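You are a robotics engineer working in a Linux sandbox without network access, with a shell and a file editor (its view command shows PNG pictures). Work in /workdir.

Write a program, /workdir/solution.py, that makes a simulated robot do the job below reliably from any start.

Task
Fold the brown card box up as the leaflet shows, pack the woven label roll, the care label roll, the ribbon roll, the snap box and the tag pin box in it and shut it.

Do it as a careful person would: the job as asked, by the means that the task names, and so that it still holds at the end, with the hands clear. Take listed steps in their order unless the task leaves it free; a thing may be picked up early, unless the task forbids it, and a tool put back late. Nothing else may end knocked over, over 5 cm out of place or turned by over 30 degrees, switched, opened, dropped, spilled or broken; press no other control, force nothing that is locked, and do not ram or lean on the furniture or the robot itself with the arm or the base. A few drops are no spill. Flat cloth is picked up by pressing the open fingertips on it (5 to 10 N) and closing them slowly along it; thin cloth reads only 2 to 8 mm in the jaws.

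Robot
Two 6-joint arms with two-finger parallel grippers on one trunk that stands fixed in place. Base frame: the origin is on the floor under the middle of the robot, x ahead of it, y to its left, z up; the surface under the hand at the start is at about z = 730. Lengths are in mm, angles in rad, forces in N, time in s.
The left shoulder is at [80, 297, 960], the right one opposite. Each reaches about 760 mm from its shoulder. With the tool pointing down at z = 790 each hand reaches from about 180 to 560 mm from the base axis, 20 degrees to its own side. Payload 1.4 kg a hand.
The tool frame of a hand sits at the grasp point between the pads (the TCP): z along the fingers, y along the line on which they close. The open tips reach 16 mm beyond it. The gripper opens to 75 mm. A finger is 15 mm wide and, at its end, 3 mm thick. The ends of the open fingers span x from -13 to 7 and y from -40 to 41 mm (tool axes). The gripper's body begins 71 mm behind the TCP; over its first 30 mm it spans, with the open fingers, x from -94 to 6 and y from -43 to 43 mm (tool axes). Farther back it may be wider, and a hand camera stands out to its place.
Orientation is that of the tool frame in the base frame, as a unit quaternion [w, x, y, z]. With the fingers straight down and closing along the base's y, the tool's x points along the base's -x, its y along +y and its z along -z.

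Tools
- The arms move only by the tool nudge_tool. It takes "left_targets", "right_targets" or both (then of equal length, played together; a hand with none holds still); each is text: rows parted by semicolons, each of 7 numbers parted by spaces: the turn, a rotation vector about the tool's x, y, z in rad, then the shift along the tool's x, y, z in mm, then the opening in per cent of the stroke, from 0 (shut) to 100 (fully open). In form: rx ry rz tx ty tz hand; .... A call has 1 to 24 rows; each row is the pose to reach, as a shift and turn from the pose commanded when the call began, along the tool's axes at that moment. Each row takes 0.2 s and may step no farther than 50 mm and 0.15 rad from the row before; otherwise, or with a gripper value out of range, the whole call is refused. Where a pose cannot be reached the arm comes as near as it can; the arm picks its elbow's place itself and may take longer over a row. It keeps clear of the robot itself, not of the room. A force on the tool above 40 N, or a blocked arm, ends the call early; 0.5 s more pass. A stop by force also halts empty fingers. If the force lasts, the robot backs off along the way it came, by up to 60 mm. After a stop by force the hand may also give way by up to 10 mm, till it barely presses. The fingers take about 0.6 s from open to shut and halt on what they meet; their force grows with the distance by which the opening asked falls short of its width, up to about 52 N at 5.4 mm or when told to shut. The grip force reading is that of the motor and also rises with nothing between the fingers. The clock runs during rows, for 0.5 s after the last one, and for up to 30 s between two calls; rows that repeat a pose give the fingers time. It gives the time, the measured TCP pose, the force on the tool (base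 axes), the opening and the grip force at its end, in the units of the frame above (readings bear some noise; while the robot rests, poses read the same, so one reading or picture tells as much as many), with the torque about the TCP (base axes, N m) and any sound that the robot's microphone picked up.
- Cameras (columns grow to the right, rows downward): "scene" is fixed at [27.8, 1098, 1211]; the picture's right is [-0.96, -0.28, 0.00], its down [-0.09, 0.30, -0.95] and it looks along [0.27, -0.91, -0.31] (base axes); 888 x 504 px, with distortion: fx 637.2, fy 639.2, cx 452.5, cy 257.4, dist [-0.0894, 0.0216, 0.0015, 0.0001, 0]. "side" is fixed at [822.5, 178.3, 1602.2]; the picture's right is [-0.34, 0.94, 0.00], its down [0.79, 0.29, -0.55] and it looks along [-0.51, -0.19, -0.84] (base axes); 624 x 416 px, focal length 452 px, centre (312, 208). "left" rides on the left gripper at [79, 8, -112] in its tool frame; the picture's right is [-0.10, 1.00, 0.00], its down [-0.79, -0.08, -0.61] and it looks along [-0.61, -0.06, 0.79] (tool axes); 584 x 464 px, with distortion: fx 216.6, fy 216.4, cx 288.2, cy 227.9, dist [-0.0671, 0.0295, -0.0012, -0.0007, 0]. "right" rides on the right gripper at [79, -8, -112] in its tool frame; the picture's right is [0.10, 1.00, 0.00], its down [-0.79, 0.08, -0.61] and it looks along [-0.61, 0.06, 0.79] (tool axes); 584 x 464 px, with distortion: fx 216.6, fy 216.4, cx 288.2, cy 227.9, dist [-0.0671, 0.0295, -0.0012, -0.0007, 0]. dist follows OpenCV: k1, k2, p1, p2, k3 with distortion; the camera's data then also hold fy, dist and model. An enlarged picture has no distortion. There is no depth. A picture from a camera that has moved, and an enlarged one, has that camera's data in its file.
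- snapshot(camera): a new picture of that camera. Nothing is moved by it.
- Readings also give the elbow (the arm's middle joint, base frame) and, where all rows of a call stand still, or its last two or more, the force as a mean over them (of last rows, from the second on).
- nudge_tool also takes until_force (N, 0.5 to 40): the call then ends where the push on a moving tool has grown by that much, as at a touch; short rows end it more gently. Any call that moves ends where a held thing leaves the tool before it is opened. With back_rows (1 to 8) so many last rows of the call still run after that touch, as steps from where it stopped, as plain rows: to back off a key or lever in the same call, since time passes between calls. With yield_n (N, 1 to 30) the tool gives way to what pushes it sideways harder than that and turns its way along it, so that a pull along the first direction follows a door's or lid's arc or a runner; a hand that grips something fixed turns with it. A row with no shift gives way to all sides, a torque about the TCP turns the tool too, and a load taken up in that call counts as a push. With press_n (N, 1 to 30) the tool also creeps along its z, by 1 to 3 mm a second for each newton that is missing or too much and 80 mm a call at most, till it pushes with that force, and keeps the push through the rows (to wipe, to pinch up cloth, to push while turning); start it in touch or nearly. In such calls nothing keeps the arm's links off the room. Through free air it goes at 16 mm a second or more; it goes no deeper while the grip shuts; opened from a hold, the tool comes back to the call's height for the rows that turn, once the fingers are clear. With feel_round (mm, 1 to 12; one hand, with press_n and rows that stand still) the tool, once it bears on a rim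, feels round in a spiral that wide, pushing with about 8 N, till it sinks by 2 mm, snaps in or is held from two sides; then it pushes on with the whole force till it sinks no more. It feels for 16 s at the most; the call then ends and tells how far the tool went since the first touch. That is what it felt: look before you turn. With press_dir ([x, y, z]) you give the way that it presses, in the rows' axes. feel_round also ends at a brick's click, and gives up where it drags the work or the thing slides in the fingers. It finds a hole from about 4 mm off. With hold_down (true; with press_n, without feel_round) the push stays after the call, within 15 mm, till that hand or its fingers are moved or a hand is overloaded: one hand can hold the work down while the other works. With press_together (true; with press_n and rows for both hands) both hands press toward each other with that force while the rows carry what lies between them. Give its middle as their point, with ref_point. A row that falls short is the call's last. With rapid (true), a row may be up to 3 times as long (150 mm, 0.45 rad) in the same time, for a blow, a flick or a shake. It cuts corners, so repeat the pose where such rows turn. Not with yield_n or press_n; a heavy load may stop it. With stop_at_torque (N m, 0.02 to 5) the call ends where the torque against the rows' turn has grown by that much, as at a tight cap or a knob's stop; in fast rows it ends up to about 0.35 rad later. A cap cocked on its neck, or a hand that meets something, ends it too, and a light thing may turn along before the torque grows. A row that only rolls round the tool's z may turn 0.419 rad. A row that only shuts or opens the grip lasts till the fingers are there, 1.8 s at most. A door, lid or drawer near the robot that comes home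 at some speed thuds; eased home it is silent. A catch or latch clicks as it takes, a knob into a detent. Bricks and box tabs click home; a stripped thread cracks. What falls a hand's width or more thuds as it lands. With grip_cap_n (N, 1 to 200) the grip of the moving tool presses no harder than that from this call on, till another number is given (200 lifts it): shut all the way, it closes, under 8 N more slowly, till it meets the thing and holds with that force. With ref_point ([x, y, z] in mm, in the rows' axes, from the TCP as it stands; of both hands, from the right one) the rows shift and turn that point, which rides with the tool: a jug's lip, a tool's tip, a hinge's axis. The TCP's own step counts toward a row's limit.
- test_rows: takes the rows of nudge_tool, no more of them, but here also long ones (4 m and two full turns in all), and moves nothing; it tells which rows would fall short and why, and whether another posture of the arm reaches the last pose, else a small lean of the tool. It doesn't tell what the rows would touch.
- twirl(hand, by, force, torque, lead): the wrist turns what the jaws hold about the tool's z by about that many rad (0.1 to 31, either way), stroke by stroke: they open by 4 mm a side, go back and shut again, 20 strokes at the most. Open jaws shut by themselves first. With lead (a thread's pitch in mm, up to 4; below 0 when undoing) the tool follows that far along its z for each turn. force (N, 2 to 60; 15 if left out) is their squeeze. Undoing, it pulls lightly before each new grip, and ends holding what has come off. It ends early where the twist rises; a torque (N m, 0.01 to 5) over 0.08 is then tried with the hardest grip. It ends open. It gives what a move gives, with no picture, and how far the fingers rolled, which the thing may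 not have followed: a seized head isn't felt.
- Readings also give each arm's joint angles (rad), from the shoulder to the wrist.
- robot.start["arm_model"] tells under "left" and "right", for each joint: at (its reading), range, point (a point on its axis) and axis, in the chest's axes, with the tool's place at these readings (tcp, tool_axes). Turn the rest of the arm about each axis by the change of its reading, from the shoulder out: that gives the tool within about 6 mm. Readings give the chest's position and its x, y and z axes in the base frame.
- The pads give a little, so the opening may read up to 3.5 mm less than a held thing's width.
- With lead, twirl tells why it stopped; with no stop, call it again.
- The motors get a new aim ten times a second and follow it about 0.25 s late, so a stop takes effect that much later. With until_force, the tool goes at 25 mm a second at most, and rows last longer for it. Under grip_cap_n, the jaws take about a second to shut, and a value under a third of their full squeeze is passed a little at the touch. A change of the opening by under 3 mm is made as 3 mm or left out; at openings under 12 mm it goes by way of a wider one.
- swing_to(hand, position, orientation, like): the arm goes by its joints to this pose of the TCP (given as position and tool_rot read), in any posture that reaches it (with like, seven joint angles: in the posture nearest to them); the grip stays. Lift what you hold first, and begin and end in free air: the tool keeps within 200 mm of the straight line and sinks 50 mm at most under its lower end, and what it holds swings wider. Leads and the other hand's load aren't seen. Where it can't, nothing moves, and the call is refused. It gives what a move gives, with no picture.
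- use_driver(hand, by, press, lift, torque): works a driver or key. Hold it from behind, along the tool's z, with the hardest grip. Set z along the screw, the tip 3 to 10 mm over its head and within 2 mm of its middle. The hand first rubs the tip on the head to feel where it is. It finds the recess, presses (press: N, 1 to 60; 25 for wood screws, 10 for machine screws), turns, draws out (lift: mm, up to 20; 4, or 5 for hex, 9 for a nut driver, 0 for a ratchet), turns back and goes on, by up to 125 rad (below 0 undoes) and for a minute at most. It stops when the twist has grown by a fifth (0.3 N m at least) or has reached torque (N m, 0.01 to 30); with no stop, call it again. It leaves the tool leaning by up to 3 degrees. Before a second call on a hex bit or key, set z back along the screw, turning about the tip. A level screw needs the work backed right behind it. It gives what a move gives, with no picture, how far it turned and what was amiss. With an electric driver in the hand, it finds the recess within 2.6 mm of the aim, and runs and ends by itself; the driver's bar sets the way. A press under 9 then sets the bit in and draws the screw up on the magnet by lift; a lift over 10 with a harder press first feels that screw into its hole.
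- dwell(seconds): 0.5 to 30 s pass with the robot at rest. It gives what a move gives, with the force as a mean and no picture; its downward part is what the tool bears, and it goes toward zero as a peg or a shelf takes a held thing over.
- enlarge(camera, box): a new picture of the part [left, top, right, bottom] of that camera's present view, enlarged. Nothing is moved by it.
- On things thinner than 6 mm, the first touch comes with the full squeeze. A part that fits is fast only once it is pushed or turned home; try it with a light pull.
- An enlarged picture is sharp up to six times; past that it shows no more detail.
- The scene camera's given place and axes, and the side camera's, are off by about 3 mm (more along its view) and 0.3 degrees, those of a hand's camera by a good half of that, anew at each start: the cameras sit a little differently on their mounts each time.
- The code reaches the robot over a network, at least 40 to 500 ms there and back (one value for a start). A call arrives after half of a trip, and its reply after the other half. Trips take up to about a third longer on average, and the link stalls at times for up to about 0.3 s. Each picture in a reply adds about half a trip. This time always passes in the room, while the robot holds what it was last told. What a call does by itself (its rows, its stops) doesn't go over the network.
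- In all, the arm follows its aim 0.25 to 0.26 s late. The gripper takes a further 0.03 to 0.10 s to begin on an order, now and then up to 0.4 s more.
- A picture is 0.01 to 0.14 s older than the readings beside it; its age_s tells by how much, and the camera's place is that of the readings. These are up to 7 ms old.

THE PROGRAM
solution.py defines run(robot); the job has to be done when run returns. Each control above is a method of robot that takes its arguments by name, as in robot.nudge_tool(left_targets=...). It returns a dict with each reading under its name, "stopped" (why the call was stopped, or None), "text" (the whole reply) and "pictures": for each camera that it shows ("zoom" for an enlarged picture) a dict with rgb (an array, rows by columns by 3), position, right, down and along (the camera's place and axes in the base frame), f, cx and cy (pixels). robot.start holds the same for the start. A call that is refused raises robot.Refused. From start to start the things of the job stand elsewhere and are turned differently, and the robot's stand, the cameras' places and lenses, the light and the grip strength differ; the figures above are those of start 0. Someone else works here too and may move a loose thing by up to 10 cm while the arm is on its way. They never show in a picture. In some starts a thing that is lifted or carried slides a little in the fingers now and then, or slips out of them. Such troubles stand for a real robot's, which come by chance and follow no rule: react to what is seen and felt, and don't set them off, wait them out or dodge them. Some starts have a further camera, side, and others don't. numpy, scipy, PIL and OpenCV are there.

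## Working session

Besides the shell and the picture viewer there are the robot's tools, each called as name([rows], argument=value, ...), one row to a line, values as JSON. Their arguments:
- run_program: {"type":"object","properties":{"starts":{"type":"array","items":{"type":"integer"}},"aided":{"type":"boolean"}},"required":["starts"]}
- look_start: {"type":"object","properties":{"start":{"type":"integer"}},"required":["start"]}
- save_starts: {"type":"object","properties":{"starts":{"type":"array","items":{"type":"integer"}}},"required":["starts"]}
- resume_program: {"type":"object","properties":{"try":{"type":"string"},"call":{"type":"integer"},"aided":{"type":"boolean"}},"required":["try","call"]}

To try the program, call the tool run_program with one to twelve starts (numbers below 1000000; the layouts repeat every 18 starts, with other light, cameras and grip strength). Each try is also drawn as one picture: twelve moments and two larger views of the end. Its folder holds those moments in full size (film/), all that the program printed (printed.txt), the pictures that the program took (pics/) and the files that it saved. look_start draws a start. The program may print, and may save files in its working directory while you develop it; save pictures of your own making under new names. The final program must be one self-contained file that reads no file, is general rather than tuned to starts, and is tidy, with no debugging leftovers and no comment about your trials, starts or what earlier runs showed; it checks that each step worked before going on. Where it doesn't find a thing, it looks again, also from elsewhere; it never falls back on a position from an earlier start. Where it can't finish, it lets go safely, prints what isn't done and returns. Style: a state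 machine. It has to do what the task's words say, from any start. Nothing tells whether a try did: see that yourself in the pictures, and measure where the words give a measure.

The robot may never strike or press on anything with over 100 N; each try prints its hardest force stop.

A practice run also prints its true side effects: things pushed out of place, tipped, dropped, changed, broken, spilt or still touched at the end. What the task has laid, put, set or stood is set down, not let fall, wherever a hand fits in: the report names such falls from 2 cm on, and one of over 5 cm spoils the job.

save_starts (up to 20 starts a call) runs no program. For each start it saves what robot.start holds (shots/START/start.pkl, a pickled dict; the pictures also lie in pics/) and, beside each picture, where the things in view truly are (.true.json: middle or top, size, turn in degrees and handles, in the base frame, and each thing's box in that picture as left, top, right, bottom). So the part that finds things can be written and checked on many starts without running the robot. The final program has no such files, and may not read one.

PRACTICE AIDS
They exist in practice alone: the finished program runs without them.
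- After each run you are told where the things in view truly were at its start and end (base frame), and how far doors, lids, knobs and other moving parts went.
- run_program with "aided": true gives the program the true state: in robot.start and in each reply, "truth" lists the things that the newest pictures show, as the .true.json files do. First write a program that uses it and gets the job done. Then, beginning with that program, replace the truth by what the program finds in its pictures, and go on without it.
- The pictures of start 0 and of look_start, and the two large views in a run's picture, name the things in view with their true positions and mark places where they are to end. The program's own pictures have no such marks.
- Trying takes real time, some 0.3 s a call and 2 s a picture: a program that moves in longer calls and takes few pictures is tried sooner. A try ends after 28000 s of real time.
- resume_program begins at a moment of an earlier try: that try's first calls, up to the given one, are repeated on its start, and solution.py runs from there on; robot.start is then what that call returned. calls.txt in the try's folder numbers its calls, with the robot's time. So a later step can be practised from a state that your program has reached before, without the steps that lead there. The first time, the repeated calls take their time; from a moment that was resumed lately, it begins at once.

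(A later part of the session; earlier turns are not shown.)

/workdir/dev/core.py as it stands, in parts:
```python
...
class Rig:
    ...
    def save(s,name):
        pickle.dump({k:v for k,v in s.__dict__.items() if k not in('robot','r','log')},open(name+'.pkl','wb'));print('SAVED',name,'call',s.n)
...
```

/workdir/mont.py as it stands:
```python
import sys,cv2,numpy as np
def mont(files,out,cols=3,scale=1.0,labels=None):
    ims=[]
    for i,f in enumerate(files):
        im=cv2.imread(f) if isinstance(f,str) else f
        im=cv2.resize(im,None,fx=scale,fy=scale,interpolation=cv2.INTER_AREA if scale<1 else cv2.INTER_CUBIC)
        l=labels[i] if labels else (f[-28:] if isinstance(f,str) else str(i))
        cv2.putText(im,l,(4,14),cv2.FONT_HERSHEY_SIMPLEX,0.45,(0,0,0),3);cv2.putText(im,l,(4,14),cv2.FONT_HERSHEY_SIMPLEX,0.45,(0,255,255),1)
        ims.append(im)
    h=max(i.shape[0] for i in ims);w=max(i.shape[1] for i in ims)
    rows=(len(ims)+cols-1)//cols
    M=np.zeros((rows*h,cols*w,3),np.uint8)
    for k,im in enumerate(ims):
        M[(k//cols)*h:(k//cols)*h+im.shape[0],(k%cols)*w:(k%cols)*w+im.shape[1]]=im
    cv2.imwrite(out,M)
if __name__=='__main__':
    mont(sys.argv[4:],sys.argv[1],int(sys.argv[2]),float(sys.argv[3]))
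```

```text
truly, at the start (base frame, mm): brown card box middle [428.0, -28.0, 731.0], turned -174.0 degrees; woven label roll middle [641.0, 102.0, 739.0], turned -88.0 degrees; brown card box inside top [428.0, -30.0, 733.0], turned -174.0 degrees; care label roll middle [599.0, -294.0, 740.0], turned 52.0 degrees; ribbon roll middle [630.0, -89.0, 738.0], turned 119.0 degrees; snap box middle [524.0, 220.0, 740.0], turned 90.0 degrees; tag pin box middle [632.0, -18.0, 740.0], turned 92.0 degrees; spare label bundle middle [335.0, 472.0, 742.0], turned -84.0 degrees; thread reel middle [415.0, 470.0, 757.0], turned 90.0 degrees; small square tray middle [370.0, 360.0, 741.0], turned -90.0 degrees; brown card box right back ear middle [319.0, -129.0, 731.0], turned to 0.0 degrees (shut 90.0, open 0.0); brown card box right lid wing middle [338.0, -215.0, 731.0], turned to 0.0 degrees (shut 90.0, open 0.0); brown card box right side middle [309.0, -41.0, 731.0], turned to 0.0 degrees (shut 90.0, open 0.0); brown card box back wall middle [437.0, -117.0, 731.0], turned to -0.0 degrees (shut 90.0, open 0.0); brown card box lid middle [446.0, -201.0, 731.0], turned to -0.0 degrees (shut 90.0, open 0.0); folded yellow t-shirt middle [575.0, 400.0, 761.0], turned -89.0 degrees
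truly, at the end (base frame, mm): brown card box middle [382.0, 20.0, 731.0], turned -177.0 degrees; woven label roll middle [383.0, -6.0, 742.0], turned -130.0 degrees; brown card box inside top [382.0, 18.0, 733.0], turned -177.0 degrees; care label roll middle [438.0, -4.0, 743.0], turned 26.0 degrees; ribbon roll middle [327.0, -11.0, 741.0], turned 36.0 degrees; snap box middle [340.0, 48.0, 743.0], turned 2.0 degrees; tag pin box middle [419.0, 44.0, 743.0], turned 5.0 degrees; small square tray middle [370.0, 360.0, 741.0], turned -90.0 degrees; spare label bundle middle [335.0, 472.0, 742.0], turned -84.0 degrees; thread reel middle [415.0, 470.0, 757.0], turned 90.0 degrees; brown card box wall top middle [379.0, 83.0, 777.0], turned to 89.6 degrees (shut 90.0, open 0.0); brown card box front wall middle [379.0, 87.0, 754.0], turned to 89.4 degrees (shut 90.0, open 0.0); brown card box inner wall middle [379.0, 80.0, 754.0], turned to 89.9 degrees (shut 90.0, open 0.0); brown card box lid flap middle [380.0, 75.0, 752.0], turned to 83.4 degrees (shut 90.0, open 0.0); brown card box right back ear middle [314.0, -47.0, 754.0], turned to 89.5 degrees (shut 90.0, open 0.0); brown card box left front ear middle [447.0, 86.0, 754.0], turned to 89.6 degrees (shut 90.0, open 0.0)
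truly, parts that move: brown card box right back ear turns from 90 (shut) to 0 (open) degrees: 0 at the start, -28.4 to 172 on the way, 89.5 at the end; brown card box right lid wing turns from 90 (shut) to 0 (open) degrees: 0 at the start, 0 to 172 on the way, 89.2 at the end; brown card box right side turns from 90 (shut) to 0 (open) degrees: 0 at the start, 0 to 149.7 on the way, 89.9 at the end; brown card box back wall turns from 90 (shut) to 0 (open) degrees: -0 at the start, -1.6 to 90.6 on the way, 87.4 at the end; brown card box lid turns from 90 (shut) to 0 (open) degrees: -0 at the start, -4.7 to 95.6 on the way, 95.6 at the end; brown card box wall top turns from 90 (shut) to 0 (open) degrees: -0 at the start, -0.1 to 98.8 on the way, 89.6 at the end; brown card box front wall turns from 90 (shut) to 0 (open) degrees: -0 at the start, -0.2 to 90.8 on the way, 89.4 at the end; brown card box inner wall turns from 90 (shut) to 0 (open) degrees: 0 at the start, -0.4 to 109.9 on the way, 89.9 at the end
pack: the ribbon roll has moved
pack: the ribbon roll has moved
The box is folded, packed and shut.

start 224: the program ran to its end; ended at 1408 s after 698 calls; force stops 1, the hardest at 40 N; side effects: none; picture: runs/160_start224/film.png
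truly, at the start (base frame, mm): brown card box middle [393.0, 201.0, 731.0], turned 152.0 degrees; woven label roll middle [548.0, -100.0, 739.0], turned -9.0 degrees; brown card box inside top [392.0, 200.0, 733.0], turned 152.0 degrees; care label roll middle [549.0, 33.0, 740.0], turned 64.0 degrees; ribbon roll middle [640.0, 119.0, 738.0], turned -74.0 degrees; snap box middle [622.0, 363.0, 740.0], turned -149.0 degrees; tag pin box middle [557.0, 140.0, 740.0], turned 65.0 degrees; brown card box lid flap middle [276.0, -23.0, 731.0], turned to 0.0 degrees (shut 90.0, open 0.0); brown card box left lid wing middle [408.0, -5.0, 731.0], turned to 0.0 degrees (shut 90.0, open 0.0); brown card box lid middle [313.0, 47.0, 731.0], turned to -0.0 degrees (shut 90.0, open 0.0); brown card box right side middle [287.0, 256.0, 731.0], turned to 0.0 degrees (shut 90.0, open 0.0); brown card box right back ear middle [246.0, 177.0, 731.0], turned to 0.0 degrees (shut 90.0, open 0.0); brown card box back wall middle [351.0, 122.0, 731.0], turned to -0.0 degrees (shut 90.0, open 0.0); brown card box right front ear middle [330.0, 337.0, 731.0], turned to -0.0 degrees (shut 90.0, open 0.0); brown card box front wall middle [434.0, 280.0, 731.0], turned to -0.0 degrees (shut 90.0, open 0.0); brown card box wall top middle [446.0, 303.0, 731.0], turned to -0.0 degrees (shut 90.0, open 0.0)
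truly, at the end (base frame, mm): brown card box middle [378.0, 27.0, 731.0], turned -177.0 degrees; woven label roll middle [327.0, 2.0, 742.0], turned 9.0 degrees; brown card box inside top [378.0, 26.0, 733.0], turned -177.0 degrees; care label roll middle [380.0, -1.0, 743.0], turned 53.0 degrees; ribbon roll middle [441.0, 10.0, 741.0], turned -71.0 degrees; snap box middle [336.0, 55.0, 743.0], turned 3.0 degrees; tag pin box middle [414.0, 58.0, 743.0], turned 5.0 degrees; small square tray middle [320.0, 510.0, 741.0], turned -90.0 degrees; brown card box wall top middle [375.0, 91.0, 777.0], turned to 87.8 degrees (shut 90.0, open 0.0); brown card box right front ear middle [307.0, 87.0, 754.0], turned to 89.6 degrees (shut 90.0, open 0.0); brown card box front wall middle [374.0, 94.0, 754.0], turned to 89.3 degrees (shut 90.0, open 0.0); brown card box inner wall middle [375.0, 87.0, 755.0], turned to 91.3 degrees (shut 90.0, open 0.0); brown card box lid flap middle [375.0, 83.0, 755.0], turned to 85.4 degrees (shut 90.0, open 0.0); brown card box left front ear middle [443.0, 95.0, 754.0], turned to 89.6 degrees (shut 90.0, open 0.0); brown card box right back ear middle [311.0, -40.0, 754.0], turned to 89.9 degrees (shut 90.0, open 0.0); thread reel middle [365.0, 620.0, 757.0], turned 90.0 degrees
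truly, parts that move: brown card box lid flap turns from 90 (shut) to 0 (open) degrees: 0 at the start, 0 to 138.9 on the way, 85.4 at the end; brown card box left lid wing turns from 90 (shut) to 0 (open) degrees: 0 at the start, 0 to 172 on the way, 97 at the end; brown card box lid turns from 90 (shut) to 0 (open) degrees: -0 at the start, -2.5 to 94.3 on the way, 94.3 at the end; brown card box right side turns from 90 (shut) to 0 (open) degrees: 0 at the start, 0 to 148 on the way, 89.1 at the end; brown card box right back ear turns from 90 (shut) to 0 (open) degrees: 0 at the start, -24.3 to 171.7 on the way, 89.9 at the end; brown card box back wall turns from 90 (shut) to 0 (open) degrees: -0 at the start, -2.1 to 90.6 on the way, 87.3 at the end; brown card box right front ear turns from 90 (shut) to 0 (open) degrees: -0 at the start, -24.2 to 164.5 on the way, 89.6 at the end; brown card box front wall turns from 90 (shut) to 0 (open) degrees: -0 at the start, -0.1 to 91.6 on the way, 89.3 at the end
sides: stopped: stopped in row 8 (right hand): the force on the tool passed its limit at 40 N (the readings are from after the stop); the commanded pose is now the measured one
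The box is folded, packed and shut.

start 225: the program ran to its end; ended at 1374 s after 695 calls; force stops 0; side effects: none; picture: runs/160_start225/film.png
truly, at the start (base frame, mm): brown card box middle [417.0, 162.0, 731.0], turned 155.0 degrees; woven label roll middle [667.0, -96.0, 739.0], turned -137.0 degrees; brown card box inside top [416.0, 160.0, 733.0], turned 155.0 degrees; care label roll middle [659.0, 0.0, 740.0], turned 82.0 degrees; ribbon roll middle [518.0, -154.0, 738.0], turned 57.0 degrees; snap box middle [638.0, 89.0, 740.0], turned 14.0 degrees; tag pin box middle [667.0, 269.0, 740.0], turned 68.0 degrees; brown card box right front ear middle [348.0, 295.0, 731.0], turned to -0.0 degrees (shut 90.0, open 0.0); brown card box right side middle [309.0, 212.0, 731.0], turned to 0.0 degrees (shut 90.0, open 0.0); brown card box front wall middle [455.0, 242.0, 731.0], turned to -0.0 degrees (shut 90.0, open 0.0); brown card box wall top middle [466.0, 266.0, 731.0], turned to -0.0 degrees (shut 90.0, open 0.0); brown card box lid flap middle [309.0, -67.0, 731.0], turned to 0.0 degrees (shut 90.0, open 0.0); brown card box inner wall middle [477.0, 289.0, 731.0], turned to 0.0 degrees (shut 90.0, open 0.0); brown card box right back ear middle [272.0, 132.0, 731.0], turned to 0.0 degrees (shut 90.0, open 0.0); brown card box back wall middle [379.0, 81.0, 731.0], turned to -0.0 degrees (shut 90.0, open 0.0); brown card box lid middle [343.0, 5.0, 731.0], turned to -0.0 degrees (shut 90.0, open 0.0)
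truly, at the end (base frame, mm): brown card box middle [378.0, 34.0, 731.0], turned -177.0 degrees; woven label roll middle [378.0, 1.0, 742.0], turned 151.0 degrees; brown card box inside top [378.0, 32.0, 733.0], turned -177.0 degrees; care label roll middle [324.0, 6.0, 743.0], turned -34.0 degrees; ribbon roll middle [436.0, 7.0, 741.0], turned 91.0 degrees; snap box middle [335.0, 60.0, 743.0], turned -176.0 degrees; tag pin box middle [412.0, 64.0, 743.0], turned 4.0 degrees; small square tray middle [370.0, 510.0, 741.0], turned -90.0 degrees; brown card box wall top middle [374.0, 97.0, 777.0], turned to 88.5 degrees (shut 90.0, open 0.0); brown card box right front ear middle [306.0, 93.0, 754.0], turned to 89.6 degrees (shut 90.0, open 0.0); brown card box front wall middle [374.0, 101.0, 754.0], turned to 89.3 degrees (shut 90.0, open 0.0); brown card box inner wall middle [374.0, 93.0, 755.0], turned to 90.6 degrees (shut 90.0, open 0.0); brown card box lid flap middle [374.0, 89.0, 756.0], turned to 86.0 degrees (shut 90.0, open 0.0); brown card box left front ear middle [442.0, 101.0, 754.0], turned to 89.6 degrees (shut 90.0, open 0.0); brown card box right back ear middle [311.0, -33.0, 754.0], turned to 90.0 degrees (shut 90.0, open 0.0); brown card box right side middle [282.0, 28.0, 754.0], turned to 90.7 degrees (shut 90.0, open 0.0)
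truly, parts that move: brown card box right front ear turns from 90 (shut) to 0 (open) degrees: -0 at the start, -78.9 to 164.5 on the way, 89.6 at the end; brown card box right side turns from 90 (shut) to 0 (open) degrees: 0 at the start, 0 to 161.5 on the way, 90.7 at the end; brown card box front wall turns from 90 (shut) to 0 (open) degrees: -0 at the start, -0.2 to 90.8 on the way, 89.3 at the end; brown card box wall top turns from 90 (shut) to 0 (open) degrees: -0 at the start, -0.2 to 98.9 on the way, 88.5 at the end; brown card box lid flap turns from 90 (shut) to 0 (open) degrees: 0 at the start, 0 to 145.3 on the way, 86 at the end; brown card box inner wall turns from 90 (shut) to 0 (open) degrees: 0 at the start, -0.3 to 111.2 on the way, 90.6 at the end; brown card box right back ear turns from 90 (shut) to 0 (open) degrees: 0 at the start, -78.9 to 167.6 on the way, 90 at the end; brown card box back wall turns from 90 (shut) to 0 (open) degrees: -0 at the start, -1.5 to 90.6 on the way, 87.3 at the end
pack: the woven label roll has moved
The box is folded, packed and shut.
```

```bash
cd /workdir && ls runs/160_start217/film; python3 - <<'EOF'
import glob,json,os
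from PIL import Image,ImageDraw
import numpy as np
# last overhead picture with the lid still open: the last pair (left,right) taken before the lid is shut
W,H=389,309
sheet=Image.new('RGB',(4*W,3*H));ends=Image.new('RGB',(4*380,3*250))
for k,n in enumerate(range(214,226)):
    d=f'runs/160_start{n}';fs=sorted(glob.glob(d+'/pics/*.png'),key=lambda f:int(os.path.basename(f).split('_')[0]))
    num=lambda f:int(os.path.basename(f).split('_')[0])
    pairs=[(a,b) for a,b in zip(fs,fs[1:]) if a.endswith('left.png') and b.endswith('right.png') and num(b)==num(a)+1]
    def blue(f):
        a=np.array(Image.open(f).convert('RGB')).astype(float)+2
        return ((a[...,1]>1.35*a[...,0])&(a[...,1]>1.15*a[...,2])&(a[...,1]>35)).sum()
    cand=[p for p in pairs[-6:] if max(blue(p[0]),blue(p[1]))>40] or pairs[-3:-2]
    f=max(cand[-1],key=blue);im=Image.open(f).convert('RGB').crop((70,0,520,357)).resize((W,H));ImageDraw.Draw(im).text((4,4),f'{n} {os.path.basename(f)}',fill=(255,255,0))
    sheet.paste(im,(k%4*W,k//4*H))
    e=Image.open(sorted(glob.glob(d+'/film/*'))[-1]).convert('RGB');print(n,os.path.basename(f),os.path.basename(sorted(glob.glob(d+'/film/*'))[-1]),e.size)
sheet.save('/tmp/a.png')
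EOF
```

```text
00_0s.png
01_43s.png
02_80s.png
03_137s.png
04_218s.png
05_309s.png
06_483s.png
07_636s.png
08_783s.png
09_971s.png
10_1135s.png
11_1364s.png
214 731_left.png 11_1267s.png (640, 400)
215 695_left.png 11_1121s.png (640, 400)
216 703_left.png 11_1177s.png (640, 400)
217 784_left.png 11_1364s.png (640, 400)
218 733_left.png 11_1213s.png (640, 400)
219 862_left.png 11_1416s.png (640, 400)
220 697_left.png 11_1261s.png (640, 400)
221 760_left.png 11_1345s.png (640, 400)
222 764_left.png 11_1325s.png (640, 400)
223 719_left.png 11_1214s.png (640, 400)
224 729_left.png 11_1408s.png (640, 400)
225 727_left.png 11_1374s.png (640, 400)
```

View /tmp/a.png

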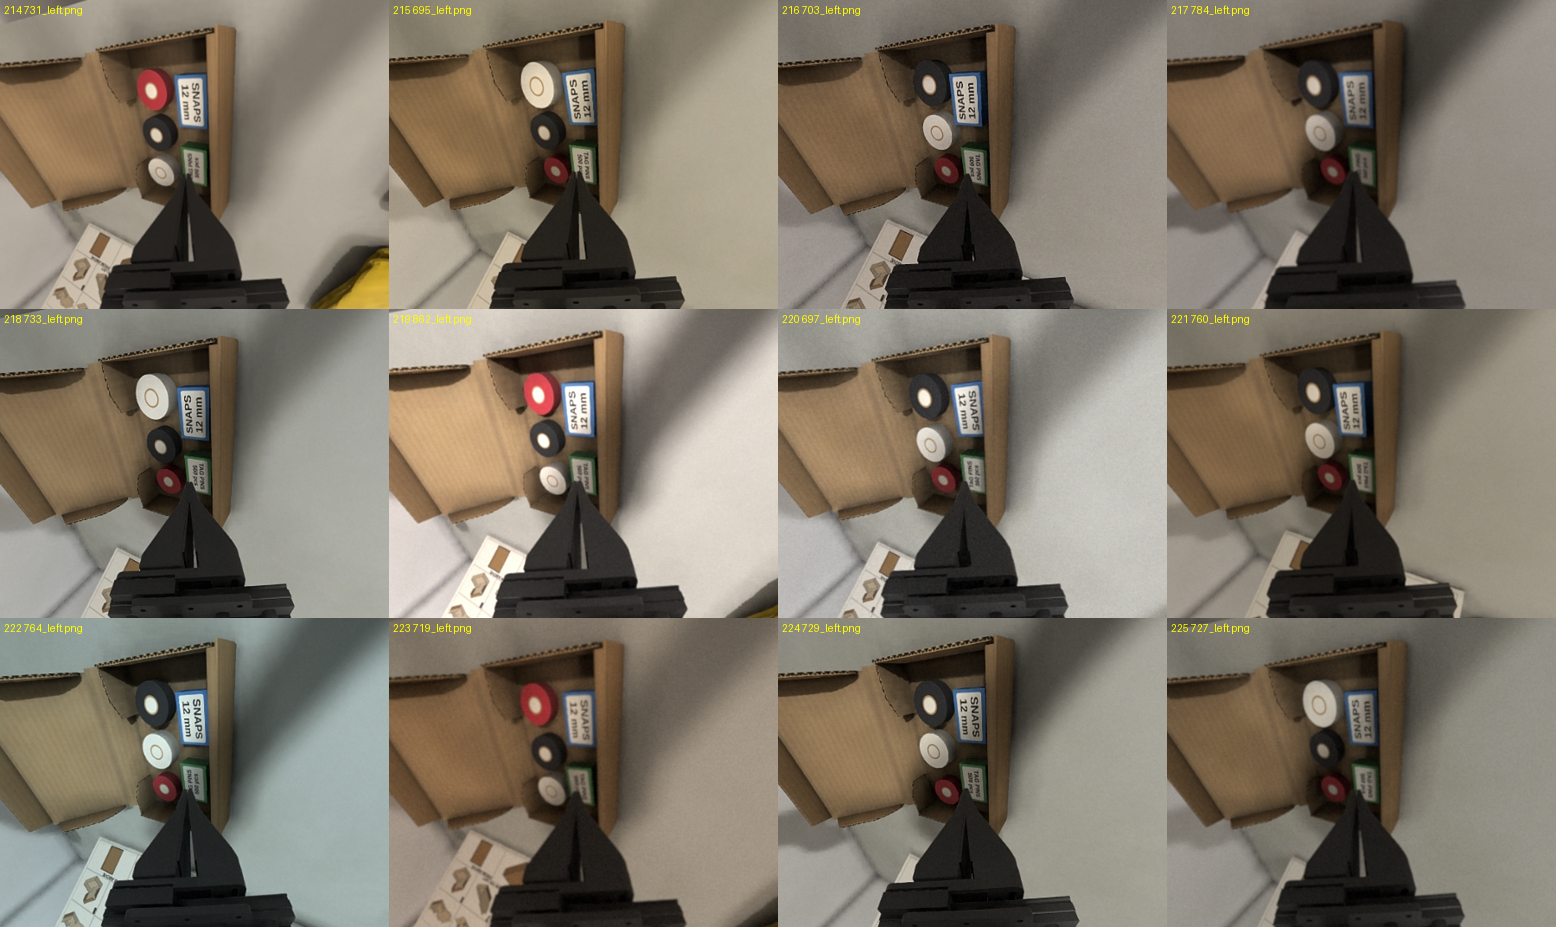

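```bash
cd /workdir && python3 - <<'EOF'
import glob,os
from PIL import Image,ImageDraw
W,H=389,309;sheet=Image.new('RGB',(4*W,3*H))
for k,n in enumerate(range(214,226)):
    fs=sorted(glob.glob(f'runs/160_start{n}/pics/*_left.png'),key=lambda f:int(os.path.basename(f).split('_')[0]))
    im=Image.open(fs[-1]).convert('RGB').crop((70,0,450,302)).resize((W,H));ImageDraw.Draw(im).text((4,4),f'{n}',fill=(255,255,0));sheet.paste(im,(k%4*W,k//4*H))
sheet.save('/tmp/a.png')
EOF
cat runs/160_start220/printed.txt; grep -n -i "stop\|left the" runs/160_start220/calls.txt | head; ls runs/160_start220; ls runs/160_start220/pics/*.png | xargs -n1 basename | awk -F_ '$1>=500' | tr '\n' ' '
```

```text
pack: stopped: stopped in row 7 (right hand): the held thing left the tool; the commanded pose is now the measured one
The box is folded, packed and shut.
calls.txt
film
film.png
pics
printed.txt
solution.py
500_left.png 501_right.png 505_left.png 514_left.png 515_right.png 518_right.png 526_left.png 528_right.png 531_left.png 532_right.png 540_left.png 541_right.png 544_right.png 546_right.png 556_right.png 564_left.png 565_right.png 568_right.png 570_right.png 582_left.png 583_right.png 586_right.png 588_right.png 596_right.png 604_left.png 605_right.png 608_left.png 610_left.png 619_left.png 627_left.png 628_right.png 631_left.png 633_left.png 648_left.png 650_left.png 658_left.png 666_left.png 667_right.png 670_left.png 672_left.png 680_left.png 689_left.png 690_right.png 693_left.png 694_right.png 697_left.png 698_right.png 707_left.png 721_left.png 722_right.png 725_left.png 726_right.png 
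```

View /tmp/a.png

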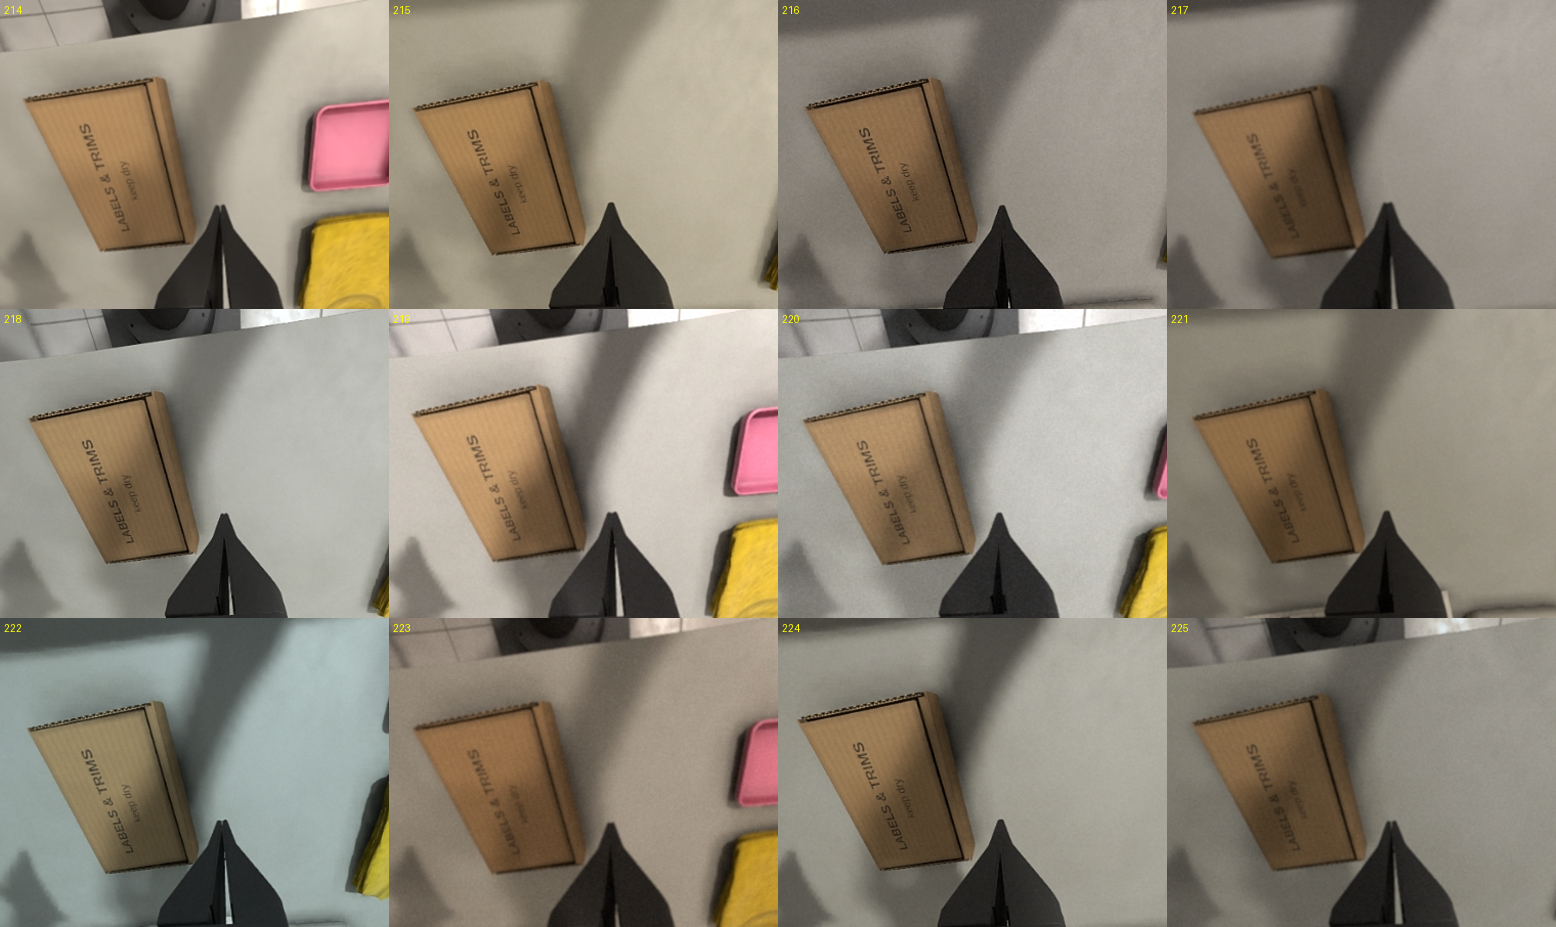

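```bash
cd /workdir && d=runs/160_start220/pics; python3 mont.py /tmp/a.png 3 0.8 $d/564_left.png $d/568_right.png $d/570_right.png $d/582_left.png $d/583_right.png $d/586_right.png; for f in 568_right 570_right 583_right 586_right; do cut -c1-45 $d/$f.json; echo; done; awk '$1>=526 && $1<=556' runs/160_start220/calls.txt | tr '\n' ';'; cmp solution.py runs/160_start220/solution.py && echo same
```

```text
{"position": [487.5, -206.5, 908.3], "right":

{"position": [484.3, -207.3, 873.5], "right":

{"position": [364.7, -125.2, 1022.8], "right"

{"position": [485.9, -204.0, 904.7], "right":

526 1006.1 s snapshot;527 1006.6 s snapshot;528 1010.3 s nudge_tool;529 1011.5 s nudge_tool;530 1011.7 s snapshot;531 1013.5 s nudge_tool;532 1013.8 s snapshot;533 1015.3 s nudge_tool;534 1016.5 s nudge_tool;535 1018.1 s nudge_tool;536 1022.2 s nudge_tool;537 1025.9 s nudge_tool;538 1030.5 s nudge_tool;539 1031.5 s nudge_tool;540 1031.7 s snapshot;541 1033.5 s nudge_tool;542 1034.6 s nudge_tool;543 1036.4 s nudge_tool;544 1037.8 s nudge_tool;545 1041.4 s nudge_tool;546 1044.1 s nudge_tool;547 1045.1 s nudge_tool;548 1045.4 s snapshot;549 1045.8 s snapshot;550 1049.6 s nudge_tool;551 1050.8 s nudge_tool;552 1051.1 s snapshot;553 1052.9 s nudge_tool;554 1053.2 s snapshot;555 1054.7 s nudge_tool;556 1055.9 s nudge_tool;same
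```

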